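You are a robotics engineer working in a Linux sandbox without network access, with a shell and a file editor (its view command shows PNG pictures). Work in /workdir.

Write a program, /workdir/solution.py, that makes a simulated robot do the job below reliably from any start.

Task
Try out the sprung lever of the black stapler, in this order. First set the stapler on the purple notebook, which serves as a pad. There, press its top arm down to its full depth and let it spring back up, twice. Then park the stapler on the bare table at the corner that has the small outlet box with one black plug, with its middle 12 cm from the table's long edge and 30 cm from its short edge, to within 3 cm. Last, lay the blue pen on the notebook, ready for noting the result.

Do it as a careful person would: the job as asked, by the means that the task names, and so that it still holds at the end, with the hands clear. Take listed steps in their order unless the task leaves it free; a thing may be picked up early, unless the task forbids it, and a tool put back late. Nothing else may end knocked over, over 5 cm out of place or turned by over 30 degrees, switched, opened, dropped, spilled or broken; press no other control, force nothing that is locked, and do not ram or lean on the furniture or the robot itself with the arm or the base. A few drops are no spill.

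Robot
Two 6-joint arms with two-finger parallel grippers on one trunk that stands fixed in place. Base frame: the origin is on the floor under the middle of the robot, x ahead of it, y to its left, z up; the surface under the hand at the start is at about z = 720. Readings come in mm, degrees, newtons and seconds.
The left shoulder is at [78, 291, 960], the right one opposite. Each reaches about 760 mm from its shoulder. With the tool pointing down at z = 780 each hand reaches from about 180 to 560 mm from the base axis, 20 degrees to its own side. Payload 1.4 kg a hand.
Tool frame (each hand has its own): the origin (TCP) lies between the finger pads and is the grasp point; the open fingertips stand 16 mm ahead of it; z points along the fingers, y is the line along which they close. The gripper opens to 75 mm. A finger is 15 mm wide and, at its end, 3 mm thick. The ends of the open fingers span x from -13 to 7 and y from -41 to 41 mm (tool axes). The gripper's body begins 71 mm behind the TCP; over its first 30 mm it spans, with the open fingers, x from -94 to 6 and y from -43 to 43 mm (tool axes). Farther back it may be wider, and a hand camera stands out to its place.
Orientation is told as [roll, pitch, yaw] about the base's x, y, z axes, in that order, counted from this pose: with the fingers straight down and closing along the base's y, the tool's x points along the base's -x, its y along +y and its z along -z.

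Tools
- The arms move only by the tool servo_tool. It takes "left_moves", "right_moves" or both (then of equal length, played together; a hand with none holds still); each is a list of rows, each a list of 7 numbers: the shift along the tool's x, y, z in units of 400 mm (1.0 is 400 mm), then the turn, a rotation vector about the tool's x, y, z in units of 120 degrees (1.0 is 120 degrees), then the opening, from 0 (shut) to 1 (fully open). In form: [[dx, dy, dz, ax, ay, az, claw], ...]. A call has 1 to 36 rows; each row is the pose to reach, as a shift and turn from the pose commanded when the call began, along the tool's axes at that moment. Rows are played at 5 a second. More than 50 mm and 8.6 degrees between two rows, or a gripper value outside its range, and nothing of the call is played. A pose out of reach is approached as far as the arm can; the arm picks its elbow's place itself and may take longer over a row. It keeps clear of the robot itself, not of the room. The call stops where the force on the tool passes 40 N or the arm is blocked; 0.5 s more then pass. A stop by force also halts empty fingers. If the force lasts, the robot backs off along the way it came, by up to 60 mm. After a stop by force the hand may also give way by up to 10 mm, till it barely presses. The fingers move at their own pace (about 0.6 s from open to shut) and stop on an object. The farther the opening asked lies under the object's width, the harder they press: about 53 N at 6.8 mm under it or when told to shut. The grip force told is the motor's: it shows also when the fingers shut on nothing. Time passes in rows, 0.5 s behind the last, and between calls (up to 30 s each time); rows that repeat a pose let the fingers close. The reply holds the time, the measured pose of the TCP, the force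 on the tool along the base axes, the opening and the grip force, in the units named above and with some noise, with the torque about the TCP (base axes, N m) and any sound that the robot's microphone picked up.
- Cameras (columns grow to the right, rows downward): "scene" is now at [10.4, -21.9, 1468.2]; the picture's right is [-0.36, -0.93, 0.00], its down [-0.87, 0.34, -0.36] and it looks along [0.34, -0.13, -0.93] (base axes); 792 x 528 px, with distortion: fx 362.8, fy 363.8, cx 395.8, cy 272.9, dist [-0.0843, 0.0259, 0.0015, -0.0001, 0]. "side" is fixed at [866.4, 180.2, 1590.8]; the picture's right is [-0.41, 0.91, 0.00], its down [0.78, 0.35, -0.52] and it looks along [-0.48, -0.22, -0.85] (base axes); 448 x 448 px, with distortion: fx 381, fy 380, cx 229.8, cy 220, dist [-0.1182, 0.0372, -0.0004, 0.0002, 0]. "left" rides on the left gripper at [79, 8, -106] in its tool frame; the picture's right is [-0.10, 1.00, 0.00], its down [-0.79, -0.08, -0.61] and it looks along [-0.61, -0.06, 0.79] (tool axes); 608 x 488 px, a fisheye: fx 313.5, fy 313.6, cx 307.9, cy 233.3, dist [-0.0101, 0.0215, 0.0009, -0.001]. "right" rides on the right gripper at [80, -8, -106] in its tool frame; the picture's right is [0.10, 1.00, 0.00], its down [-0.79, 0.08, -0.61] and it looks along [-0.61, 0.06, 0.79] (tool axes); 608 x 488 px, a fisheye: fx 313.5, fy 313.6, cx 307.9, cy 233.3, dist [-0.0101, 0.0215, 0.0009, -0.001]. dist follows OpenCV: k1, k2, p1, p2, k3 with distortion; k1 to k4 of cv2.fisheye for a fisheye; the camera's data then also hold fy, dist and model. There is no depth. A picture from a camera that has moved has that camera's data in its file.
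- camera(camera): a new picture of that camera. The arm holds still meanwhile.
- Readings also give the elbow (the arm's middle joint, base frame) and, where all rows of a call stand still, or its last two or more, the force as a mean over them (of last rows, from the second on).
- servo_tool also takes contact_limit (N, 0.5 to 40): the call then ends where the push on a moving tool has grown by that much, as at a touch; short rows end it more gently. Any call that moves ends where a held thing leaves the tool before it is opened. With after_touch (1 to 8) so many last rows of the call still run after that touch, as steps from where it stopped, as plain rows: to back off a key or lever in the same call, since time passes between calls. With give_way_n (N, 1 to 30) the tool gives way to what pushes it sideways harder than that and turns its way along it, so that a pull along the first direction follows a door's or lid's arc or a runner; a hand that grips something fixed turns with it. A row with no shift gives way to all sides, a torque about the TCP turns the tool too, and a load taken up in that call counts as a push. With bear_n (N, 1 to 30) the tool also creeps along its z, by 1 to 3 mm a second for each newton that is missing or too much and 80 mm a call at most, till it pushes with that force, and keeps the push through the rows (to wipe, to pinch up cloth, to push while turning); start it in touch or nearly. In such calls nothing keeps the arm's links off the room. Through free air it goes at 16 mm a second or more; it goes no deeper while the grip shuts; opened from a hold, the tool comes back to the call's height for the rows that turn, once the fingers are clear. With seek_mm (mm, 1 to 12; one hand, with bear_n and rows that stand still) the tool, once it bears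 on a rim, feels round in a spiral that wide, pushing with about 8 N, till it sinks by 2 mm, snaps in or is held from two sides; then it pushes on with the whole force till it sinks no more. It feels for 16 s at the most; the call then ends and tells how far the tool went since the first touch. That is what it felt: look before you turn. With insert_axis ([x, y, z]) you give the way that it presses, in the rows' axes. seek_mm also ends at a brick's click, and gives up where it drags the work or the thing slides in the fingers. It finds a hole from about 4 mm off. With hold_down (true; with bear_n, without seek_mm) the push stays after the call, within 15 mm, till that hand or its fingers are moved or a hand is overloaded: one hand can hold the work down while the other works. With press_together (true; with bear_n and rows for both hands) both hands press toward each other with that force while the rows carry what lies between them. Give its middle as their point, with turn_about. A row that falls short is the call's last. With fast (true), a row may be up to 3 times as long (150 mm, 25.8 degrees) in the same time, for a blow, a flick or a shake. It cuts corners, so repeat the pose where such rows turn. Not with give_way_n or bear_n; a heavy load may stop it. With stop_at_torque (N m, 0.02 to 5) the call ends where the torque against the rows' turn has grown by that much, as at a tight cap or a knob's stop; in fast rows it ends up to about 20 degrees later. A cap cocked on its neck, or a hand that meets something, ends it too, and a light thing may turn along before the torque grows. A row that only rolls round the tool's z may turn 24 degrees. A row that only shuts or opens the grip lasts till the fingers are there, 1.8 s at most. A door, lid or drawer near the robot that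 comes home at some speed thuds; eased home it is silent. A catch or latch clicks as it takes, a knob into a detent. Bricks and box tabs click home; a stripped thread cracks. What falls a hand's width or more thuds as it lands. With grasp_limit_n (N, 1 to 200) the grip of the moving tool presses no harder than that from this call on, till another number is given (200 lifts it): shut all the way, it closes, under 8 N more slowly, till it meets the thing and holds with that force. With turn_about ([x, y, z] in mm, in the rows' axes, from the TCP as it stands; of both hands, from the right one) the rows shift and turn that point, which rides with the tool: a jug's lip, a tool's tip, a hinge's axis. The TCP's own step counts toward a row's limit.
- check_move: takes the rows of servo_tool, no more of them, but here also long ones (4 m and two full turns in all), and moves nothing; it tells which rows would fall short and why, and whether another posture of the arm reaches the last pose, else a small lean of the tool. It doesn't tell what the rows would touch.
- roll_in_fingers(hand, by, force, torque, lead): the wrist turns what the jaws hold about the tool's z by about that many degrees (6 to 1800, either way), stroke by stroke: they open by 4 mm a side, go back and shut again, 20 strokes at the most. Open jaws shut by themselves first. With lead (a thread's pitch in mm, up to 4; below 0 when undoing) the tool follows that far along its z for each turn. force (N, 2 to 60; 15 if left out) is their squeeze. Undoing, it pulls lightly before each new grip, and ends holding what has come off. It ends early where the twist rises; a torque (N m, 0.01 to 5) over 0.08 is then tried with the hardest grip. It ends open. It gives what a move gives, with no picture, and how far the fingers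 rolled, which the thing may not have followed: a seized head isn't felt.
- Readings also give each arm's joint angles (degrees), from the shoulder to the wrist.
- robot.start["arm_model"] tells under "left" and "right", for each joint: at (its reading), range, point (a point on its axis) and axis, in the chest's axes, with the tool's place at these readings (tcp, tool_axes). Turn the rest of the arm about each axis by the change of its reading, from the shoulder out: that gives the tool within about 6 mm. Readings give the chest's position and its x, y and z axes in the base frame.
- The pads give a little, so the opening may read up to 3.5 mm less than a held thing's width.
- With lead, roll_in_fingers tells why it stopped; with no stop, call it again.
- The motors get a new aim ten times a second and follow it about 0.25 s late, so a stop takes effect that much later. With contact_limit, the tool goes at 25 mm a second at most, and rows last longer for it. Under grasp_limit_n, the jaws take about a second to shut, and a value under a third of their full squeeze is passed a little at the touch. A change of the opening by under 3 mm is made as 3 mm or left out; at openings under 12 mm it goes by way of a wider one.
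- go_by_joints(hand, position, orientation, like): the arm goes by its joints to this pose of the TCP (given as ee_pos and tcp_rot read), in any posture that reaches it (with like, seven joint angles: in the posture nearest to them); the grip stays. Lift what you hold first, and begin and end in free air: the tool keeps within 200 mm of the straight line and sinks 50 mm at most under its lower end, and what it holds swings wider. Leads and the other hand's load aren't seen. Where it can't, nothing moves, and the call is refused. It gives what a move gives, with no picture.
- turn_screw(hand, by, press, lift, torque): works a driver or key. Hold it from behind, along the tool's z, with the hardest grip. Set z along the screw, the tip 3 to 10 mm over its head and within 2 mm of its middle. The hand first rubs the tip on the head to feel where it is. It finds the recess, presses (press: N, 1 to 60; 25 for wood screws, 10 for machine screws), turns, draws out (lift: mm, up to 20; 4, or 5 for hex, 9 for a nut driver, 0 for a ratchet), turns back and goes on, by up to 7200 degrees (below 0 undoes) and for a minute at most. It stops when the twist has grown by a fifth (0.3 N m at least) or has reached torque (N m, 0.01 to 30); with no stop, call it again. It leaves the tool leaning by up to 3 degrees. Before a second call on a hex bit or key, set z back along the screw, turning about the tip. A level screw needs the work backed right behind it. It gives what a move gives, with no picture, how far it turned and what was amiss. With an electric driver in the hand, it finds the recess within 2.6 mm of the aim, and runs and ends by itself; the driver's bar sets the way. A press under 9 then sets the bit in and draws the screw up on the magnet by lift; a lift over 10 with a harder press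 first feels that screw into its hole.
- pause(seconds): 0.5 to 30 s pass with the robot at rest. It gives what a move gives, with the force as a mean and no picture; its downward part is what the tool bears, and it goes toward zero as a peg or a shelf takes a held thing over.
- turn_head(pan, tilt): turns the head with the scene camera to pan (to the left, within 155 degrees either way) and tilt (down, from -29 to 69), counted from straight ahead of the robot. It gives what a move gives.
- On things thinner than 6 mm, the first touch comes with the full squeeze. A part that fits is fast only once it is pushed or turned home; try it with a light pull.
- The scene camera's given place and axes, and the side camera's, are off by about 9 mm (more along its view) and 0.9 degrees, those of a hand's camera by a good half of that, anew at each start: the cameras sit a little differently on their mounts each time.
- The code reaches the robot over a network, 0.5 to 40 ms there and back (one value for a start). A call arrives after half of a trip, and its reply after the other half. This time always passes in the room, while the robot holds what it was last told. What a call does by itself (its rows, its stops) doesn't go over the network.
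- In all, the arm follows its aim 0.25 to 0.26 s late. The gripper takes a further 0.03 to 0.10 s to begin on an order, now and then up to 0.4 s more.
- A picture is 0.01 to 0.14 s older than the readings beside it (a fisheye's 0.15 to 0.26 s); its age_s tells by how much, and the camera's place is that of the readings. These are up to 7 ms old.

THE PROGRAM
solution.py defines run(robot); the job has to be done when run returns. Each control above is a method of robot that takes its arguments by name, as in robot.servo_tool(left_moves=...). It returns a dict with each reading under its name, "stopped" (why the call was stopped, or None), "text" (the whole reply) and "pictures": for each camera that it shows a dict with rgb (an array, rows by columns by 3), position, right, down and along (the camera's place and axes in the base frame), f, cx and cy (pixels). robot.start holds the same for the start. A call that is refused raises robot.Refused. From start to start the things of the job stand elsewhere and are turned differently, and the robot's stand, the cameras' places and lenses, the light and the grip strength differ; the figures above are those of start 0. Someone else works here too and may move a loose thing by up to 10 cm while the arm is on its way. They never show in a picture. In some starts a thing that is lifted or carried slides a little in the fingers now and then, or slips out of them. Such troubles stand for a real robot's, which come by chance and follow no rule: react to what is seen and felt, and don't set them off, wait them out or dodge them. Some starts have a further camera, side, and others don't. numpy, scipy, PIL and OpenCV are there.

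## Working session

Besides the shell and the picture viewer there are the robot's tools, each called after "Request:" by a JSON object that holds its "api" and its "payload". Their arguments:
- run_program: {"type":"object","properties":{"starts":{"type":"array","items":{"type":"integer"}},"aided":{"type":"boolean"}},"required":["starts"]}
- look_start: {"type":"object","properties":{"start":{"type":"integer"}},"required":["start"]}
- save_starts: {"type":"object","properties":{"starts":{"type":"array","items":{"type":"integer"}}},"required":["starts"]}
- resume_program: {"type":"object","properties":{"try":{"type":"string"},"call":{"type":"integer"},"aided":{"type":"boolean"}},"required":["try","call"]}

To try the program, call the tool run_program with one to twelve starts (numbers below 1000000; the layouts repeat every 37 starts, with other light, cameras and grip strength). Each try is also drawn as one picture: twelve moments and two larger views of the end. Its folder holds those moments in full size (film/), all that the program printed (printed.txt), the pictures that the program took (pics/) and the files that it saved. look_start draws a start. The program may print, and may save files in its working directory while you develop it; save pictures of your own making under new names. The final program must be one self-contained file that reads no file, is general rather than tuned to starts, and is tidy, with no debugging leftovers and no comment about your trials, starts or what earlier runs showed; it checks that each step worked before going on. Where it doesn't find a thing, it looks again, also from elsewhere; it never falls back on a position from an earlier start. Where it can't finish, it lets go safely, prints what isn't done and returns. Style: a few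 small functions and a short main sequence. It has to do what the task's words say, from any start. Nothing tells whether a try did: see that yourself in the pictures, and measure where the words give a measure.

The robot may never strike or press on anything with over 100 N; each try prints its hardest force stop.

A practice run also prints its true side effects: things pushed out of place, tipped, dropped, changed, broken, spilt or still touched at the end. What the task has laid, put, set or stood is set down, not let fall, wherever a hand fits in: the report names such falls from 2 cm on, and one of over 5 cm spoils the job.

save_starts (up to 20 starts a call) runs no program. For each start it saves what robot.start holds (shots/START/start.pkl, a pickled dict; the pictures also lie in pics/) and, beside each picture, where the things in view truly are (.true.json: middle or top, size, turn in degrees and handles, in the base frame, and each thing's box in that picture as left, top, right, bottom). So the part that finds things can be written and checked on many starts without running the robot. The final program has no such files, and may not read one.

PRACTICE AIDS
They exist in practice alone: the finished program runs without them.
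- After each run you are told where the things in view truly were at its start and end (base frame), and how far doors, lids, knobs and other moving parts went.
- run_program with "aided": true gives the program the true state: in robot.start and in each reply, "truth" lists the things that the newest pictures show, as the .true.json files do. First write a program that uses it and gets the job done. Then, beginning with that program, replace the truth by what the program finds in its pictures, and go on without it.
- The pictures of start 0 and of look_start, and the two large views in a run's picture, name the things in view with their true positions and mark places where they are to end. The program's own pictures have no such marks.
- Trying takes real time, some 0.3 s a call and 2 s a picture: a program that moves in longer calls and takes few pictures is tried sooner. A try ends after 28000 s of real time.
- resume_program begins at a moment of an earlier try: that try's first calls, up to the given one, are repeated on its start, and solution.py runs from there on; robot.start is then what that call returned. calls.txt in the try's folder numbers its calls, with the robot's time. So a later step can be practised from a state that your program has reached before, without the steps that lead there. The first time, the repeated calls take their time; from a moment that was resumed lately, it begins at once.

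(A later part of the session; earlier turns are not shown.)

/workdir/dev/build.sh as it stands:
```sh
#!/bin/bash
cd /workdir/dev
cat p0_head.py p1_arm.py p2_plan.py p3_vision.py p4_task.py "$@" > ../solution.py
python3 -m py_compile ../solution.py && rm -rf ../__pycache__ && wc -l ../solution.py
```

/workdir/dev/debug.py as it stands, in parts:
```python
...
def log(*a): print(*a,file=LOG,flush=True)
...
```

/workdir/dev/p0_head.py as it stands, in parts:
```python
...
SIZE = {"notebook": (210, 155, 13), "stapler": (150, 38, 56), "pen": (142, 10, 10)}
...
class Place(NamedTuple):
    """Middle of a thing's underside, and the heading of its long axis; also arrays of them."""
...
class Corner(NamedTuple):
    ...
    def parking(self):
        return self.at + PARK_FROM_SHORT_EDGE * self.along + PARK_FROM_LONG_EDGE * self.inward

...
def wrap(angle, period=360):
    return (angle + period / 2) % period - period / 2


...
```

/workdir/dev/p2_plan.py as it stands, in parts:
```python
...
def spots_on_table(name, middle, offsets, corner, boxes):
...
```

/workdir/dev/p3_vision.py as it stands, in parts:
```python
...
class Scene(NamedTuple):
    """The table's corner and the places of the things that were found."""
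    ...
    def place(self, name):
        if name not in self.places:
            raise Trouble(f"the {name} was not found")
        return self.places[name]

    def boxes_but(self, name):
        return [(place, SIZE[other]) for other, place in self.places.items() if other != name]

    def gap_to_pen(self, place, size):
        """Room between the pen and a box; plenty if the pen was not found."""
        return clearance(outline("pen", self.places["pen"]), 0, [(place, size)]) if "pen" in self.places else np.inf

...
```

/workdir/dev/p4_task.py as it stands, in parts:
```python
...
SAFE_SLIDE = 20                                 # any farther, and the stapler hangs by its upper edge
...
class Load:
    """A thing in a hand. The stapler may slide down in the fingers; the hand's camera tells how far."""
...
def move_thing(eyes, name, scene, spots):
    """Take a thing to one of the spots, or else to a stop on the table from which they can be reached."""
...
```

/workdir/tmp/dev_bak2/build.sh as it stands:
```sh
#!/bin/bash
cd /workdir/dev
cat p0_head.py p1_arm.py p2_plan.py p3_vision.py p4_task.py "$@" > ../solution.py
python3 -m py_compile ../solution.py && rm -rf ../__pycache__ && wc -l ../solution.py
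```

```bash
cd /workdir/dev && cat p2_plan.py p3_vision.py
```

```text
# ---------------------------------------------------------------- planning

GRIP_HEIGHT = {"stapler": 30, "pen": 17}     # of the TCP over what the thing lies on
HOVER = {"stapler": 58, "pen": 27}           # over the grip, for the last look
LIFTS = np.array([32, 43, 60, 86, 110])      # of a carried thing over the table
PLATE = (Place(np.array([37.0, 0, 790]), 0.0), (274, 850, 150))      # the robot's own, under its shoulders
TABLE_TOP = (Place(np.array([0.0, 0, TABLE - 100]), 0.0), (4000, 4000, 100))


class Grip(NamedTuple):
    """How a hand meets a thing: its turn from the thing's heading, its lean, where along it and how far back."""
    turn: float
    pitch: float
    roll: float
    along: float
    back: float

    def squared(self):
        """The grip once the shutting fingers have turned the thing into line."""
        return self._replace(turn=180 * np.round(self.turn / 180), roll=0.0)


class Plan(NamedTuple):
    arm: Arm
    grip: Grip
    end: Place
    p: np.ndarray
    R: np.ndarray


def opening_for(name, grip):
    square, widening = {"stapler": (59, 0.45), "pen": (38, 0.77)}[name]
    return np.minimum(square + widening * np.abs(wrap(grip.turn, 180)), FULL_OPENING)


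def hand_pose(place, grip, height):
    """TCP place and tool axes for a grip (or for arrays of grips or of places)."""
    p = place.at + np.asarray(grip.along)[..., None] * heading(place.yaw) + height * UP
    p = p - np.asarray(grip.back)[..., None] * heading(place.yaw + grip.turn)
    R = attitude(place.yaw + grip.turn, grip.pitch, grip.roll)
    return np.broadcast_to(p, R.shape[:-1]), R


def lookout(p, R):
    """The pose from which the hand's camera sees the whole of a thing that is to be gripped at p."""
    back = np.cross(UP, R[..., 1])
    return p + 70 * UP + 55 * back / np.linalg.norm(back, axis=-1, keepdims=True), R


def hand_balls(opening):
    """Balls (x, y, z, radius in tool axes) that cover the camera, wrist, body and fingers."""
    balls = [(80, 0, -110, 19), (40, 0, -110, 10), (-44, 0, -130, 35), (-44, 0, -175, 40), (-44, 0, -240, 45)]
    for s in (-1, 1):
        y = opening / 2
        balls += [(-5, 32 * s, -85, 15), (-82, 32 * s, -85, 15), (-6, (y + 16) * s, -52, 13),
                  (-55, (y + 12) * s, -55, 14), (-8, (y + 7) * s, -22, 9), (-3, (y + 2) * s, 6, 5)]
    return np.array(balls, float)


def clearance(points, radii, boxes):
    """Least distance from each row of balls to the boxes."""
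    gaps = [np.full(points.shape[:-2], 500.0)]
    for place, size in boxes:
        outside = np.abs(in_frame(place, points) - [0, 0, size[2] / 2]) - np.array(size) / 2
        gaps.append((np.linalg.norm(np.maximum(outside, 0), axis=-1) - radii).min(-1))
    return np.min(gaps, 0)


def strain(arm, p, R, boxes, opening):
    """Cost of poses, as the head would see them: high near a joint's end or an obstacle, infinite beyond."""
    q, ok = arm.inverse(p + arm.bias, R)
    slack = np.minimum(q - arm.limits[:, 0], arm.limits[:, 1] - q)
    balls = hand_balls(opening)
    points = p[:, None] + balls[:, :3] @ np.swapaxes(R, 1, 2)
    room = clearance(points, balls[:, 3], [PLATE, *boxes])
    above = clearance(points[:, :5], balls[:5, 3], [TABLE_TOP])
    cost = np.exp(-slack / 12) @ [6, 6, 18, 6, 6, 6] + 8 * np.exp(-room / 10) + 4 * np.exp(-above / 12)
    return np.where(ok & (slack.min(1) > 6) & (room > 0) & (above > 0), cost, np.inf)


def approach_cost(arm, name, place, grips, boxes):
    """Cost of looking at a thing and coming down on it; higher for attitudes that were tried in vain."""
    p, R = hand_pose(place, grips, GRIP_HEIGHT[name])
    cost = strain(arm, p, R, boxes, np.median(opening_for(name, grips)))
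    for above in (p + HOVER[name] * UP, lookout(p, R)[0]):
        left = np.isfinite(cost)
        if left.any():
            cost[left] += strain(arm, above[left], R[left], boxes, FULL_OPENING) / 3
    return cost + sum(2.5 * np.exp(-np.linalg.norm(turn_between(R, tried), axis=1) / 0.25) for tried in arm.tried)


def grip_choices(name):
    """Grips worth trying on a thing, and how much worse each is than the ideal one."""
    if name == "stapler":
        skews, rolls, alongs = (0, -10, 10, -20, 20), (0, -8, 8), (-30, -18, -5, 8)
    else:
        skews, rolls = (0, -12, 12, -24, 24, -36, 36, -46, 46, -54, 54), (0, -7, 7)
        alongs = (-52, -36, -18, 0, 18, 36, 52)
    grips = np.array(list(product((0, 180), skews, (3, 10, 18, 25, 31, 36, 41, 45, 49), rolls, alongs)), float)
    both_fingers_meet = np.abs(grips[:, 4]) + np.abs(grips[:, 1]) / 2 < SIZE[name][0] / 2 - 6
    side, skew, pitch, roll, along = grips[both_fingers_meet].T
    cost = (skew / 22) ** 2 + (roll / 7) ** 2 + ((pitch - 22) / 16) ** 2 + (along / 24) ** 2
    if name == "stapler":
        cost += np.abs(skew) / 4 + np.abs(roll) / 2 + side / 360
    tips_ahead = 8 * np.sin(np.radians(pitch)) * (name == "pen")
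    return Grip(side + skew, pitch, roll, along, tips_ahead), cost


def turned_into_line(place, grip):
    """Where a thing lies once the fingers have shut on it."""
    yaw = place.yaw + wrap(grip.turn, 180)
    return Place(place.at + grip.along * (heading(place.yaw) - heading(yaw)), yaw)


def route(arm, name, start, end, grip, boxes):
    """The hand's poses that carry a thing straight, and as low as lets it pass everything; or None."""
    start = turned_into_line(start, grip)
    turn = wrap(end.yaw - start.yaw)
    share = np.linspace(0, 1, int(max(apart(start.at, end.at) / 35, abs(turn) / 15)) + 3)
    ground = (start.at + share[:, None] * (end.at - start.at)) * [1, 1, 0] + TABLE * UP
    yaws = start.yaw + share ** 2 * (3 - 2 * share) * turn
    levelling = grip.squared()._replace(roll=grip.roll * (1 - share))
    padded = [(place, np.add(size, (24, 24, 8))) for place, size in boxes]

    def passing(lifts):
        way = Place(ground + np.multiply.outer(lifts, UP), yaws)
        poses = hand_pose(way, levelling, GRIP_HEIGHT[name])
        free = clearance(outline(name, way), 0, padded) > 20
        return poses, free & np.isfinite(strain(arm, *poses, padded, SIZE[name][1]))

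    least = LIFTS[np.argmax([passing(lift)[1] for lift in LIFTS], 0)]
    poses, free = passing(maximum_filter1d(least, 3))
    return poses if free.all() else None


def plan_transfer(arms, name, start, spots, spot_cost, boxes):
    """The easiest hand, grip and spot with which to take a thing from `start` to one of `spots`, or None."""
    grips, grip_cost = grip_choices(name)
    options = []
    for arm in arms if len(spot_cost) else []:
        cost, tried = grip_cost + approach_cost(arm, name, start, grips, boxes), set()
        for i in np.argsort(cost)[:min(300, np.isfinite(cost).sum())]:
            grip = Grip(*(field[i] for field in grips))
            if grip.squared() not in tried:
                tried.add(grip.squared())
                poses = hand_pose(spots, grip.squared(), GRIP_HEIGHT[name])
                total = cost[i] + spot_cost + np.abs(wrap(spots.yaw - start.yaw)) / 90 + strain(arm, *poses, boxes, 50)
                options += [(total[k], arm, grip, k) for k in np.argsort(total)[:3] if np.isfinite(total[k])]
    for _, arm, grip, k in sorted(options, key=lambda option: option[0])[:60]:
        end = Place(spots.at[k], spots.yaw[k])
        poses = route(arm, name, start, end, grip, boxes)
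        if poses:
            return Plan(arm, grip, end, *poses)
    return None


def spots_round(middle, offsets):
    """Places at every heading, at `middle` and at these distances from it; and those distances."""
    shifts = np.array([d * heading(a) for d in offsets for a in np.arange(0, 360, 45 if d else 360)])
    yaws = np.arange(-180.0, 180, 12)
    shifts = np.repeat(shifts, len(yaws), 0)
    return Place(middle + shifts, np.resize(yaws, len(shifts))), np.linalg.norm(shifts, axis=1)


def best_spots(name, spots, cost, corner):
    """The cheapest of the spots, counting against them how near they come to the table's edges."""
    cost = cost + 3 * np.exp(-corner.distances(outline(name, spots)).min((1, 2)) / 15)
    best = [k for k in np.argsort(cost)[:180] if np.isfinite(cost[k])]
    return Place(spots.at[best], spots.yaw[best]), cost[best]


def spots_on_notebook(name, notebook, corner):
    spots, off = spots_round(notebook.at + SIZE["notebook"][2] * UP, (0, 20))
    margin = margin_on(notebook, outline(name, spots)).min(1)
    return best_spots(name, spots, np.where(margin > -8, off / 20 + 3 * np.exp(-margin / 12), np.inf), corner)


def spots_on_table(name, middle, offsets, corner, boxes):
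    spots, off = spots_round(middle, offsets)
    room = clearance(outline(name, spots), 0, boxes)
    askew = np.abs(heading(spots.yaw) @ corner.inward)
    cost = 2.5 * off / max(offsets) + askew + 6 * np.exp(-room / 25)
    return best_spots(name, spots, np.where(room > 22, cost, np.inf), corner)


# ---------------------------------------------------------------- seeing

CELL = 3.0
GRID = np.stack(np.meshgrid(np.arange(0, 1050, CELL), np.arange(-810, 870, CELL), TABLE, indexing="ij"), -1)[:, :, 0]
TABLE_THICKNESS = 20
MOUNT_SPREAD = np.array([0.9, 0.9, 0.9, 7, 7, 10])      # of the head camera's turn and shift, in its own axes
LEAST_CONTRAST = {"notebook": 0.4, "stapler": 0.55, "pen": 0.33}    # from afar; a hand sees more clearly


def loft(*stations):
    """Points of a convex part with rounded upper edges, from (x, half width, bottom, top, radius)."""
    return np.array([(x, side * (w - inset * r), z) for x, w, low, high, r in stations for side in (-1, 1)
                     for inset, z in ((0, low), (0, high - r), (0.3, high - 0.3 * r), (1, high))], float)


def rod(start, end, radius):
    return np.array([(x, *(radius * heading(a)[:2] + [0, 5])) for x in (start, end) for a in range(0, 360, 30)])


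SHAPES = {
    "stapler": {"black": [loft((-75, 11, 0, 4, 2), (-66, 19, 0, 4, 2), (66, 19, 0, 4, 2), (75, 11, 0, 4, 2)),
                          loft((-68, 13, 0, 34, 2), (-42, 13, 0, 34, 2)),
                          loft((-69, 15.5, 31, 42, 9), (-58, 18, 28, 42, 9), (-20, 18, 30, 49, 7),
                               (25, 18, 35, 54, 7), (63, 16, 44, 56, 10), (69, 7, 40, 48, 5))]},
    "notebook": {"purple": [loft((-105, 77, 10, 13, 0), (105, 77, 10, 13, 0))]},
    "pen": {"blue": [rod(-62, 22, 4.5)], "black": [rod(25, 56, 4.5)]},
}


def parts_of(name):
    return sum(SHAPES[name].values(), [])


def hand_parts(arm):
    """The fingers and the body of a gripper, as convex parts."""
    finger = np.array([(7, 0, 16), (-8, 0, 16), (7, 4, 16), (-8, 4, 16),
                       (7, 0, -60), (-70, 0, -60), (7, 28, -50), (-70, 28, -50)], float) + [0, arm.gap / 2, 0]
    body = np.array(list(product((-94, 6), (-45, 45), (-65, -101))), float)
    return [arm.p + part @ arm.R.T for part in (finger, finger * [1, -1, 1], body)]


def silhouette(parts, shape):
    mask = np.zeros(shape, np.uint8)
    for pixels in parts:
        cv2.fillConvexPoly(mask, cv2.convexHull((16 * pixels).astype(np.int32)), 1, shift=4)
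    return mask


def grown(mask, by):
    return cv2.dilate(mask, cv2.getStructuringElement(cv2.MORPH_ELLIPSE, (2 * by + 1,) * 2))


def colour_matches(rgb):
    """How well each pixel matches each colour of the job, from -1 to 1, whatever the light."""
    rgb = cv2.GaussianBlur(rgb.astype(np.float32), (0, 0), 0.7) + 8
    tint, light = np.log(rgb[..., ::2] / rgb[..., 1:2]), rgb.max(-1)
    grey = (np.abs(tint).max(-1) < 0.2) & (light > 25) & (light < 0.7 * np.median(light))
    red, blue = np.moveaxis(tint - (np.median(tint[grey], 0) if grey.any() else 0), -1, 0)
    wood, chroma = np.minimum(red - 0.22, 0.05 - blue) / 0.06, np.hypot(red, blue)
    light /= np.median(light[wood > 1] if (wood > 1).any() else light)
    black = np.maximum((0.7 - light - chroma) / 0.15, -chroma / 0.17)
    purple = np.maximum(np.minimum(blue - 0.17, red + 0.05) / 0.12, np.minimum(black, 0))
    match = dict(wood=wood, black=black, purple=purple, blue=(blue - 2.5 * red - 0.15) / 0.25,
                 white=np.minimum(light - 0.85, 0.2 - chroma) / 0.1)
    return {colour: np.clip(m, -1, 1).astype(np.float32) for colour, m in match.items()}


def camera_axes(picture):
    return np.array([picture["right"], picture["down"], picture["along"]])


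class View:
    """A picture: where points fall in it, and which colours they have."""

    def __init__(self, picture):
        self.picture, self.match, self.tcp = picture, colour_matches(picture["rgb"]), None

    def pixels(self, points):
        c = self.picture
        x, y, z = np.moveaxis((points - c["position"]) @ camera_axes(c).T, -1, 0)
        k = c["dist"]
        if c["model"] == "fisheye":
            r = np.hypot(x, y) + 1e-9
            angle = np.arctan2(r, z)
            scale = angle * np.polyval([*k[::-1], 1], angle ** 2) / r
            u, v = x * scale, y * scale
        else:
            x, y = x / np.maximum(z, 1), y / np.maximum(z, 1)
            r2 = np.minimum(x * x + y * y, 3)
            scale = np.polyval([k[4], k[1], k[0], 1], r2)
            u = x * scale + 2 * k[2] * x * y + k[3] * (r2 + 2 * x * x)
            v = y * scale + 2 * k[3] * x * y + k[2] * (r2 + 2 * y * y)
        return np.clip(np.stack([c["cx"] + c["f"] * u, c["cy"] + c["fy"] * v], -1), -2000, 3000)

    def ignore(self, parts, margin):
        """Take no evidence from where these convex parts are."""
        hidden = grown(silhouette([self.pixels(part) for part in parts], self.match["wood"].shape), margin)
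        for match in self.match.values():
            match[hidden > 0] = 0

    def sample(self, colour, pixels):
        return cv2.remap(self.match[colour], pixels.astype(np.float32), None, cv2.INTER_LINEAR)

    def from_above(self, colour, height=0):
        """A colour's match over the cells of GRID, as if all stood this high over the table."""
        return self.sample(colour, self.pixels(GRID + height * UP))


def remounted(picture, error):
    """A picture with its camera turned and shifted on its mount."""
    axes = camera_axes(picture)
    right, down, along = Rotation.from_rotvec(error[:3], degrees=True).as_matrix().T @ axes
    return dict(picture, position=picture["position"] + error[3:] @ axes, right=right, down=down, along=along)


def shared_marks(first, second):
    """Marks on the table, as they lie according to one view and according to another."""
    images, mask = [], grown(np.uint8(first.from_above("wood") > 0), 5)
    for view in (first, second):
        grey, pixels = cv2.cvtColor(view.picture["rgb"], cv2.COLOR_RGB2GRAY), np.float32(view.pixels(GRID))
        images.append(cv2.remap(grey, pixels, None, cv2.INTER_LINEAR))
        mask &= 1 - grown(1 - cv2.remap(np.ones_like(grey), pixels, None, cv2.INTER_NEAREST), 10)
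    marks = cv2.goodFeaturesToTrack(images[0], 300, 0.01, 6, mask=mask)
    if marks is None:
        raise Trouble("the head does not see the table")
    again, found, _ = cv2.calcOpticalFlowPyrLK(*images, marks, None, winSize=(15, 15), maxLevel=3)
    return [GRID[0, 0] + CELL * cells[found > 0] @ np.eye(3)[[1, 0]] for cells in (marks, again)]


def mount_error(first, others):
    """How the head's camera must sit on its mount for views in several directions to agree about the table."""
    pairs = [(other, *shared_marks(first, other)) for other in others]

    def really(view, points, error):
        given, true = view.picture, remounted(view.picture, error)
        rays = (points - given["position"]) @ camera_axes(given).T @ camera_axes(true)
        return true["position"] + rays * (TABLE - true["position"][2]) / rays[:, 2:]

    def misfit(error):
        height = remounted(first.picture, error)["position"][2] - TABLE
        gaps = [really(first, here, error) - really(other, there, error) for other, here, there in pairs]
        return np.r_[np.concatenate(gaps)[:, :2].ravel() * 750 / height, error / MOUNT_SPREAD]

    rough = least_squares(misfit, np.zeros(6), loss="soft_l1", x_scale=MOUNT_SPREAD).x
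    return least_squares(misfit, rough, loss="cauchy", x_scale=MOUNT_SPREAD).x


def maximise(score, spread, rounds=18, count=100):
    """Search round zero for the arguments with the best score, by drawing ever closer samples."""
    random = np.random.default_rng(0)
    mean, cov = np.zeros(len(spread)), np.diag(np.square(spread))
    for k in range(rounds):
        trials = random.multivariate_normal(mean, cov, count if k else 6 * count)
        steps = trials[np.argsort(-score(trials))[:count // 8]] - mean
        mean, cov = mean + steps.mean(0), 0.35 * cov + 0.65 * np.cov(steps.T) + 0.3 * np.outer(*[steps.mean(0)] * 2)
    return mean


class Match(NamedTuple):
    """A fitted place; `score` ranks fits to the same patch, `contrast` (up to 1) tells how clear it is."""
    place: Place
    middle: np.ndarray
    score: float
    contrast: float


def fit(view, name, guess, spread, height_spread=10):
    """The place near `guess` at which the thing's shape covers its colours best.

    A hand's camera may be tipped about the TCP, and be a little higher or lower, than it is read;
    the match's `middle` is where the thing appears with all that in it.
    """
    corners = view.pixels(placed(guess, np.concatenate(parts_of(name))))
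    size = np.ptp(corners, axis=0).max() + 1
    step, origin = size / 130, corners.min(0) - 0.7 * size
    window = origin + step * np.stack(np.meshgrid(*map(np.arange, np.ptp(corners, axis=0) / step + 182)), -1)
    maps = [view.sample(colour, window) for colour in SHAPES[name]]
    spread = np.array([spread, spread, min(spread / 3, 6), *([] if view.tcp is None else [3, 3, height_spread])])

    def posed(part, trials):
        points = placed(Place(guess.at + np.c_[trials[:, :2], 0 * trials[:, 0]], guess.yaw + trials[:, 2]), part)
        if view.tcp is None:
            return points
        tip = Rotation.from_euler("xy", trials[:, 3:5], degrees=True).as_matrix()
        return view.tcp + (points - view.tcp + trials[:, 5, None, None] * UP) @ tip

    def masks(trials):
        drawn = [zip(*((view.pixels(posed(part, trials)) - origin) / step for part in parts))
                 for parts in SHAPES[name].values()]
        return ([silhouette(parts, window.shape[:2]) for parts in trial] for trial in zip(*drawn))

    def covered(layers):
        return sum(cv2.countNonZero(mask) * cv2.mean(match, mask)[0] for mask, match in zip(layers, maps))

    def score(trials):
        return np.fromiter(map(covered, masks(trials)), float) - 0.004 * area * np.square(trials / spread).sum(1)

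    area = np.sum(next(masks(0 * spread[None]))) + 1
    best = maximise(score, spread)
    layers = next(masks(best[None]))
    rims = [grown(mask, 9) - grown(mask, 3) for mask in layers]
    contrast = covered(layers) / (np.sum(layers) + 1) - covered(rims) / (np.sum(rims) + 1)
    return Match(Place(guess.at + [*best[:2], 0], guess.yaw + best[2]),
                 posed(SIZE[name][2] / 2 * UP[None], best[None])[0, 0], score(best[None])[0] * step ** 2, contrast / 2)


def fit_either_way(view, name, guess, spread):
    """As fit, for a thing that may also point the other way."""
    first = fit(view, name, guess, spread)
    if name == "notebook":
        return first
    return max(first, fit(view, name, Place(guess.at, guess.yaw + 180), spread), key=lambda match: match.score)


def likely_places(view, name, region, level, count):
    """Places in a region of GRID where the thing's main colour forms a patch of about its shape."""
    colour, parts = next(iter(SHAPES[name].items()))
    points, yaws = np.concatenate(parts), np.arange(0, 180, 10.0)
    above, responses = view.from_above(colour, level - TABLE + points[:, 2].mean()), []
    for yaw in yaws:
        from_top = placed(Place(-points.mean(0)[0] * heading(yaw), yaw), points)
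        shape = silhouette([from_top[:, 1::-1] / CELL + 60], (121, 121))
        blur = 2 + int(points[:, 2].max() / 2 / CELL)
        rim = grown(shape, blur + 4) - grown(shape, blur)
        responses.append(cv2.filter2D(above, -1, shape / shape.sum() - rim / rim.sum()))
    best, turn = np.where(region, np.max(responses, 0), -2), np.argmax(responses, 0)
    for _ in range(count):
        cell = np.unravel_index(best.argmax(), best.shape)
        yield Place(np.r_[GRID[cell][:2], level], yaws[turn[cell]])
        best[apart(GRID, GRID[cell]) < 70] = -2


def locate(view, name, corner, notebook):
    """Where a thing lies, on the table near the robot or on the notebook, or None."""
    matches, region = [], corner.holds(GRID) & (apart(GRID, 0) < 950)
    for guess in likely_places(view, name, region, TABLE, 1 if name == "notebook" else 3):
        if notebook and margin_on(notebook, guess.at) > 0:
            guess = Place(guess.at + SIZE["notebook"][2] * UP, guess.yaw)
        matches.append(fit_either_way(view, name, guess, 18))
    best = max(matches, key=lambda match: match.contrast * corner.holds(match.place.at))
    least = LEAST_CONTRAST[name] + 0.1 * (view.tcp is not None)
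    return best.place if best.contrast > least and corner.holds(best.place.at) else None


def wood_rims(view):
    """Rims of the large patches of wood, each with which of its points border on nothing that could hide more."""
    wood = cv2.morphologyEx((view.from_above("wood") > 0).astype(np.uint8), cv2.MORPH_OPEN, np.ones((3, 3), np.uint8))
    rims = sorted(cv2.findContours(wood, cv2.RETR_EXTERNAL, cv2.CHAIN_APPROX_NONE)[0], key=cv2.contourArea)[-4:]
    hidden = np.pad(view.from_above("black") >= 0, 1, constant_values=True)
    free = cv2.blur(hidden.astype(np.float32), (9, 9), borderType=cv2.BORDER_REPLICATE)[1:-1, 1:-1] < 0.15
    for column, row in (rim[:, 0].T for rim in rims if cv2.contourArea(rim) > (100 / CELL) ** 2):
        yield GRID[row, column], free[row, column]


def straight_edges(rim, free):
    """For each half degree of inward direction, the length and offset of a patch's outer edge."""
    edges = []
    for inward in heading(np.arange(0, 360, 0.5)):
        depth = rim @ inward
        offsets = depth.min() + np.arange(0, 45, 1.5)
        near = (np.abs(depth[:, None] - offsets) < 3.5) & free[:, None]
        on_line = near[:, np.argmax(near.sum(0) - (depth[:, None] < offsets - 6).sum(0))]
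        edges.append((CELL * on_line.sum(), depth[on_line].mean() - CELL / 2) if on_line.any() else (0, 0))
    return np.array(edges).T


def has_outlet_box(view, corner):
    """Whether a light box with a black plug on it stands by the corner's short edge."""
    plug = grown(np.pad(np.ones((1, 1), np.uint8), 20), 5)
    around = grown(plug, 9) - grown(plug, 4)
    response = np.minimum(cv2.filter2D(view.from_above("black", 55), -1, plug / plug.sum()),
                          cv2.filter2D(view.from_above("white", 55).clip(0), -1, 2 * around / around.sum()))
    near_corner = (np.abs(corner.distances(GRID) - [100, 250]) < [100, 250]).all(-1)
    return response[near_corner].max(initial=0) > 0.4


def find_corner(view):
    """The table's corner with the outlet box, or None. The long edge is the one that the robot stands at."""
    found, eye = [], view.picture["position"]
    for rim in wood_rims(view):
        length, offset = straight_edges(*rim)
        pair = (np.argmax(length * np.roll(length, -180)) + np.array([0, 180])) % len(length)
        pair = pair[np.argsort(offset[pair])]
        directions = heading(pair / 2)
        side_face = np.maximum(0, offset[pair] - directions @ eye) * TABLE_THICKNESS / (eye[2] - TABLE)
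        corner = Corner((offset[pair] + side_face) @ directions + TABLE * UP, *directions)
        if length[pair].min() > 90 and has_outlet_box(view, corner):
            found.append((length[pair].prod(), corner))
    return max(found, key=lambda option: option[0], default=(0, None))[1]


class Scene(NamedTuple):
    """The table's corner and the places of the things that were found."""
    corner: Corner
    places: dict

    def place(self, name):
        if name not in self.places:
            raise Trouble(f"the {name} was not found")
        return self.places[name]

    def boxes_but(self, name):
        return [(place, SIZE[other]) for other, place in self.places.items() if other != name]

    def gap_to_pen(self, place, size):
        """Room between the pen and a box; plenty if the pen was not found."""
        return clearance(outline("pen", self.places["pen"]), 0, [(place, size)]) if "pen" in self.places else np.inf

    def on_notebook(self, name):
        place, notebook = self.place(name), self.place("notebook")
        return margin_on(notebook, place.at) > 35 and margin_on(notebook, outline(name, place)).min() > -15

    def parking_error(self):
        return apart(self.place("stapler").at, self.corner.parking())


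class Eyes:
    """The cameras, and what they have last shown."""

    def __init__(self, robot, arms):
        self.robot, self.arms, self.head, self.mount = robot, arms, None, np.zeros(6)
        self.corner, self.scene, self.doubt = None, None, None

    def view(self, camera):
        picture = self.robot.camera(camera=camera)["pictures"][camera]
        return View(remounted(picture, self.mount) if camera == "scene" else picture)

    def head_view(self, pan=0, tilt=58):
        if self.head != (pan, tilt):
            self.robot.turn_head(pan=pan, tilt=tilt)
            self.head = pan, tilt
        return self.view("scene")

    def hand_view(self, arm):
        view = self.view(arm.name)
        view.tcp = arm.p
        view.ignore(hand_parts(arm), 10)
        return view

    def all_views(self):
        """The usual view first, then others for as long as they are asked for."""
        yield self.head_view()
        for pan, tilt in ((30, 52), (-30, 58), (0, 69), (65, 52)):
            yield self.head_view(pan, tilt)
        if "side" in self.robot.start["pictures"]:
            yield self.view("side")
        for bearing, arm in product((5, 40), self.arms):
            arm.swing(np.r_[bearing, ASIDE[1:]])
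            view = self.hand_view(arm)
            arm.withdraw()
            yield view

    def survey(self):
        """Clear the view and find the corner and the things, looking from elsewhere for what is missing."""
        for arm in self.arms:
            arm.withdraw()
        if not self.mount.any():
            others = [self.head_view(0, 40), self.head_view(30, 58)]
            self.mount = mount_error(self.head_view(), others)
        self.corner = self.corner or next(filter(None, map(find_corner, self.all_views())), None)
        if not self.corner:
            raise Trouble("the table's corner with the outlet box was not found")
        places = {}
        for view in self.all_views():
            for name in SIZE:
                place = places.get(name) or locate(view, name, self.corner, places.get("notebook"))
                if place:
                    places[name] = place
                if place and name == "stapler":
                    view.ignore([placed(place, part) for part in parts_of(name)], 1)
            if len(places) == len(SIZE):
                break
        if self.doubt:
            (arm, name, miss), self.doubt = self.doubt, None
            if name in places and apart(places[name].at, self.scene.place(name).at) < 10:
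                arm.bias = arm.bias + miss
        self.scene = Scene(self.corner, places)
        return self.scene

    def expected(self, arm, name):
        at, yaw = self.scene.place(name)
        return Place(at + arm.bias, yaw)

    def levelled(self, name, match):
        """A hand's match as a place. The height, which one picture shows least surely, counts only in part."""
        level = self.scene.place(name).at[2]
        rise = match.middle[2] - SIZE[name][2] / 2 - level
        return Place(np.r_[match.place.at[:2], level + 0.6 * rise], match.place.yaw)

    def first_look(self, arm, name):
        """Find the thing with a hand's camera. A wide miss waits for the next survey to tell its cause."""
        view, expected = self.hand_view(arm), self.expected(arm, name)
        match = fit_either_way(view, name, expected, 25)
        if match.contrast < 0.45:
            guess = next(likely_places(view, name, apart(GRID, expected.at) < 110, expected.at[2], 1))
            match = fit_either_way(view, name, guess, 18)
        if match.contrast < 0.45 or abs(wrap(match.place.yaw - expected.yaw, 180)) > 14:
            raise Trouble(f"the hand does not see the {name} where it was")
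        miss = match.place.at - expected.at
        if np.linalg.norm(miss) > 35:
            self.doubt = arm, name, miss
            raise Trouble(f"the {name} is not where it was expected")
        arm.bias = arm.bias + miss
        return self.levelled(name, match)

    def next_look(self, arm, name, expected, least_contrast=0.4):
        match = fit(self.hand_view(arm), name, expected, 10)
        if match.contrast < least_contrast or apart(match.place.at, expected.at) > 30:
            raise Trouble(f"the {name} has moved")
        return self.levelled(name, match)

    def notebook_shift(self, arm, offset):
        """How far the hand finds the notebook from its surveyed place plus `offset`, if that is enough to matter."""
        at, yaw = self.scene.place("notebook")
        expected = Place(at + offset * [1, 1, 0], yaw)
        match = fit(self.hand_view(arm), "notebook", expected, 30)
        miss = apart(match.place.at, expected.at)
        if match.contrast < 0.15 or miss > 70:
            raise Trouble("the notebook is not under the hand")
        return (match.place.at - expected.at) * (miss > 22)
```

```bash
cd /workdir/dev && cat debug.py x_slide.py x_stuck.py brief.py goal.py; python3 brief.py 027 | head -80
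```

```text
# ---- development logging (not part of the final program)
import pickle, sys, time
np.set_printoptions(precision=1,suppress=True,linewidth=160)
LOG=open('log.txt','w'); NPIC=[0]; KNOWN={}; STATE={}
def log(*a): print(*a,file=LOG,flush=True)
def note(r):
    t=r.get('truth')
    for x in ((t['things'] if isinstance(t,dict) else t) or []) if t else []: KNOWN[x['name']]=x
def fmt(p): return 'None' if p is None else f"({p.at[0]:.0f},{p.at[1]:.0f},{p.at[2]:.0f} y{wrap(p.yaw):.0f})"
def _view(s,camera):
    r=s.robot.camera(camera=camera); note(r); who=[sys._getframe(k).f_code.co_name for k in (2,3)]
    arm={a.name:a for a in s.arms}.get(camera)
    if camera=='scene': r['pictures'][camera]=remounted(r['pictures'][camera],s.mount)
    d=dict(kind=who[0],who=who,cam=r['pictures'][camera],camera=camera,known={k:v for k,v in KNOWN.items() if k in ('stapler','stapler arm','pen','notebook')})
    if arm: d.update(p=arm.p,R=arm.R,gap=arm.gap,arm=arm.name,holding=arm.holding,**{k:(tuple(v) if k=='expected' else v) for k,v in sys._getframe(2).f_locals.items() if k in('name','expected')})
    pickle.dump(d,open(f'v{NPIC[0]:03d}.pkl','wb'))
    log('PIC',NPIC[0],camera,*who,*[(KNOWN[n]['centre'],KNOWN[n]['yaw'],KNOWN[n]['tilt']) for n in ('stapler','notebook','pen') if n in KNOWN]); NPIC[0]+=1
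    return View(r['pictures'][camera])
Eyes.view=_view
def wrapf(owner,name,after):
    get=(lambda:globals()[name]) if owner is None else (lambda:getattr(owner,name)); f=get()
    def g(*a,**k):
        try: r=f(*a,**k)
        except Trouble as t:
            if not getattr(t,'logged',0): t.logged=1; log('!!',name,t)
            raise
        after(r,*a); return r
    g.__dict__=f.__dict__
    if owner is None: globals()[name]=g
    else: setattr(owner,name,g)
LAST={'c':{}}
wrapf(None,'maximise',lambda r,*a: LAST.update(fit=r))
wrapf(None,'fit_either_way',lambda r,v,n,*a: LAST['c'].setdefault(n,[]).append(round(float(r.contrast),2)))
_locate=locate
def locate(v,n,*a):
    LAST['c'][n]=[]; return _locate(v,n,*a)
wrapf(None,'fit',lambda r,v,n,g,s: v.tcp is not None and log(f'#{"h" if sys._getframe(2).f_code.co_name=="check" else ""} fit {n} {fmt(g)}->{fmt(r.place)} s{r.score:.0f} c{r.contrast:.2f}',LAST['fit'][3:]))
wrapf(Eyes,'survey',lambda r,e: log('# survey',*[f'{n}{fmt(p)}{[float(v) for v in sorted(LAST["c"][n])[::-1][:2]]}' for n,p in r.places.items()],'park',r.corner.parking()[:2],'bias',*[a.bias[:2] for a in e.arms],f"perr {r.parking_error():.0f}" if 'stapler' in r.places else ''))
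wrapf(Eyes,'notebook_shift',lambda r,*a: r.any() and log('# nbshift',r))
wrapf(None,'mount_error',lambda r,*a: log('# mount',r))
wrapf(Load,'check',lambda r,l: l.slide.any() and log('# slide',l.slide))
for n in ('first_look','next_look'): wrapf(Eyes,n,lambda *a:0)
for n in ('pick_up','press_once','move_thing'): wrapf(None,n,lambda *a:0)
wrapf(None,'plan_transfer',lambda r,*a: log('# plan',a[1],r and (r.arm.name,[int(x) for x in r.grip],fmt(r.end),int(r.p[:,2].max()-720-GRIP_HEIGHT[a[1]]))))
wrapf(None,'plan_press',lambda r,*a: log('# press',r[0].name,[int(x) for x in r[1]]))
wrapf(None,'due_step',lambda r,s,t: log('## STEP',r and r.__name__,'presses',t['presses']))
_send=Arm.send
def send(s,rows):
    who=[]; f=sys._getframe(1)
    while f and len(who)<4:
        if f.f_code.co_name not in('play','glide','g','send'): who.append(f.f_code.co_name)
        f=f.f_back
    try: _send(s,rows)
    except Trouble as t: t.logged=1; log('!! send',t); raise
    finally: log(' ',s.name[0],'send/'+'/'.join(who),len(rows),s.p,'Fz',s.push,'gap',s.gap)
Arm.send=send

def run(robot):
    robot.start.setdefault("arm_model", None)
    arm = Arm(robot, "right"); eyes = Eyes(robot, [arm]); arm.opening = 62
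    def snap(tag):
        eyes.view("right"); s = KNOWN["stapler"]
        R = arm.R; c = np.array(s["centre"], float)
        log("#", tag, arm.p, "gap", arm.gap, "centre-tcp (along,across,up)", in_frame(Place(arm.p, s["yaw"] + 180), c), "yaw", s["yaw"], "tilt", s["tilt"], s["foot_top_z"], KNOWN["stapler arm"]["now"])
    snap("open"); arm.fingers(0); arm.holding = True; snap("shut")
    p0, R = arm.p.copy(), arm.R
    arm.move(p0 + 35 * UP, R, within=5, pace=10); snap("lift")
    try:
        for k in (1, 2, 3, 2, 1, 0, 1, 2, 3, 2, 1, 0, 1, 2, 3, 2, 1, 0):
            arm.glide(p0 + 35 * UP + k * np.array([-42, -22, 0]), R); snap(f"leg{k}")
    except Trouble as t:
        log("# trouble", t); snap("after")

def run(robot):
    print(robot.start["text"])
    import pickle
    arm = Arm(robot, "right")
    print(arm.q, arm.limits)
    f = robot.servo_tool
    def g(**k):
        r = f(**k); print(len(k["right_moves"]), r["text"][:900]); return r
    robot.servo_tool = g
    arm.swing(np.r_[arm.q[0], ASIDE[1:]], ASIDE)
import sys,glob,re
for run in sorted(glob.glob(f'/workdir/runs/{sys.argv[1]}_*'),key=lambda r:int(r.split('start')[1])):
    out=[]; n=-1; hmin=1
    for l in open(run+'/log.txt'):
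        if l.startswith('PIC'): n=int(l.split()[1])
        elif l.startswith('!!'): out.append(f'[{n}]'+l[2:90].strip())
        elif l.startswith('# slide'): 
            if not out or 'slide' not in out[-1]: out.append(f'[{n}]'+l[2:].strip())
        elif l.startswith('# nbshift'): out.append(l[2:].strip())
        elif l.startswith('# fit notebook'): out.append('nb'+re.search(r' c(\S+)',l)[1])
        elif l.startswith('# press'): out.append('P'+l[8]+l[l.index('['):].strip().replace(' ',''))
        elif l.startswith('#h'): hmin=min(hmin,float(re.search(r' c(\S+)',l)[1]))
        elif l.startswith('# plan') and 'None' not in l: m=re.search(r"plan (\w)\w+ \('(\w)\w+', (\[.*\])",l); out.append(m[1]+m[2]+m[3].replace(' ',''))
        elif l.startswith('# survey') and 'perr' in l: pe=int(l.split('perr')[1]); out.append(f'e{pe}') if pe<60 and f'e{pe}' not in out[-2:] else 0
    print(run.split('_')[-1],' '.join(out),'hmin',hmin)
"""goal.py START X Y ... : parking error of the true end position, along the table's axes"""
import sys,numpy as np
from common import table
a=[int(v) for v in sys.argv[1:]]
for s,x,y in zip(a[::3],a[1::3],a[2::3]):
    C,u,n=table(s%37); d=C-[x,y]; print(s,'from short/long edge',int(round(d@u)),int(round(d@n)),'err',int(round(np.hypot(d@u-300,d@n-120))))
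start79 e56 sr[0,18,0,-5,0] nb0.49 Pr[0,10,0,18,0] sl[180,41,0,8,0] [34]slide [  0.2   1.2 -17. ] e2 pl[12,36,0,-18,4] nb0.57 nbshift [ 7.2 24.5  0. ] e2 hmin 0.5
start81 e52 sr[0,31,0,-5,0] nb0.42 Pr[0,10,0,0,0] sr[0,25,0,-5,0] e16 sr[0,31,0,-5,0] e3 pl[192,45,0,18,5] nb0.70 e4 hmin 0.61
start82 e20 sr[0,25,0,-5,0] nb0.47 Pr[0,18,0,0,0] sl[180,31,0,-5,0] e3 pl[-36,36,0,0,4] nb0.54 e3 hmin 0.53
start86 sr[0,18,0,-5,0] nb0.46 Pr[0,18,0,0,0] sl[180,41,0,8,0] e1 pl[0,36,0,-18,4] nb0.62 nbshift [-22.5  -1.6   0. ] e1 hmin 0.44
```

```bash
cd /workdir/dev && cat > x_hem.py <<'EOF'


# ---- fault injection: fake slide, pen on the parking spot, pen against the parked stapler
STATE.update(stage=0, slide=0)
_carry = Load.carry
def carry(s, p, R, rests=()):
    global SAFE_SLIDE
    later = [k for k in rests if k >= 2]
    if STATE['slide'] == 0 and later and s.name == 'stapler':
        STATE['slide'] = 1; SAFE_SLIDE = -1; log('!! inject slide', later)
        try: return _carry(s, p, R, later[len(later) // 2:])
        finally: SAFE_SLIDE = 20
    return _carry(s, p, R, rests)
Load.carry = carry
_park = park_stapler
def park_stapler(eyes, scene, tally):
    c = scene.corner
    yaw = np.degrees(np.arctan2(c.along[1], c.along[0]))
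    def two(at): return Place(np.array([at, at]), np.array([yaw, wrap(yaw + 180)])), np.zeros(2)
    if STATE['stage'] == 0:
        log('!! inject pen on spot'); move_thing(eyes, 'pen', scene, spots_on_table('pen', c.parking(), (0, 7), c, scene.boxes_but('pen'))); STATE['stage'] = 1
    elif STATE['stage'] == 1:
        _park(eyes, scene, tally); STATE['stage'] = 2
    elif STATE['stage'] == 2:
        log('!! inject pen beside'); move_thing(eyes, 'pen', scene, two(c.parking() + 33 * c.inward)); STATE['stage'] = 3
    elif STATE['stage'] == 3:
        log('!! inject park beside pen', scene.gap_to_pen(Place(c.parking(), yaw), SIZE['stapler']))
        s2 = Scene(c, {k: v for k, v in scene.places.items() if k != 'pen'})
        move_thing(eyes, 'stapler', s2, two(c.parking())); STATE['stage'] = 4
    else:
        _park(eyes, scene, tally)
_lay = lay_pen_on_notebook
def lay_pen_on_notebook(eyes, scene, tally):
    log('!! gap', scene.gap_to_pen(scene.place("stapler"), SIZE["stapler"]))
    _lay(eyes, scene, tally)
STEPS = (set_stapler_on_notebook, press_stapler_twice, park_stapler, lay_pen_on_notebook)
EOF
./build.sh debug.py x_hem.py
```

```text
1216 ../solution.py
```

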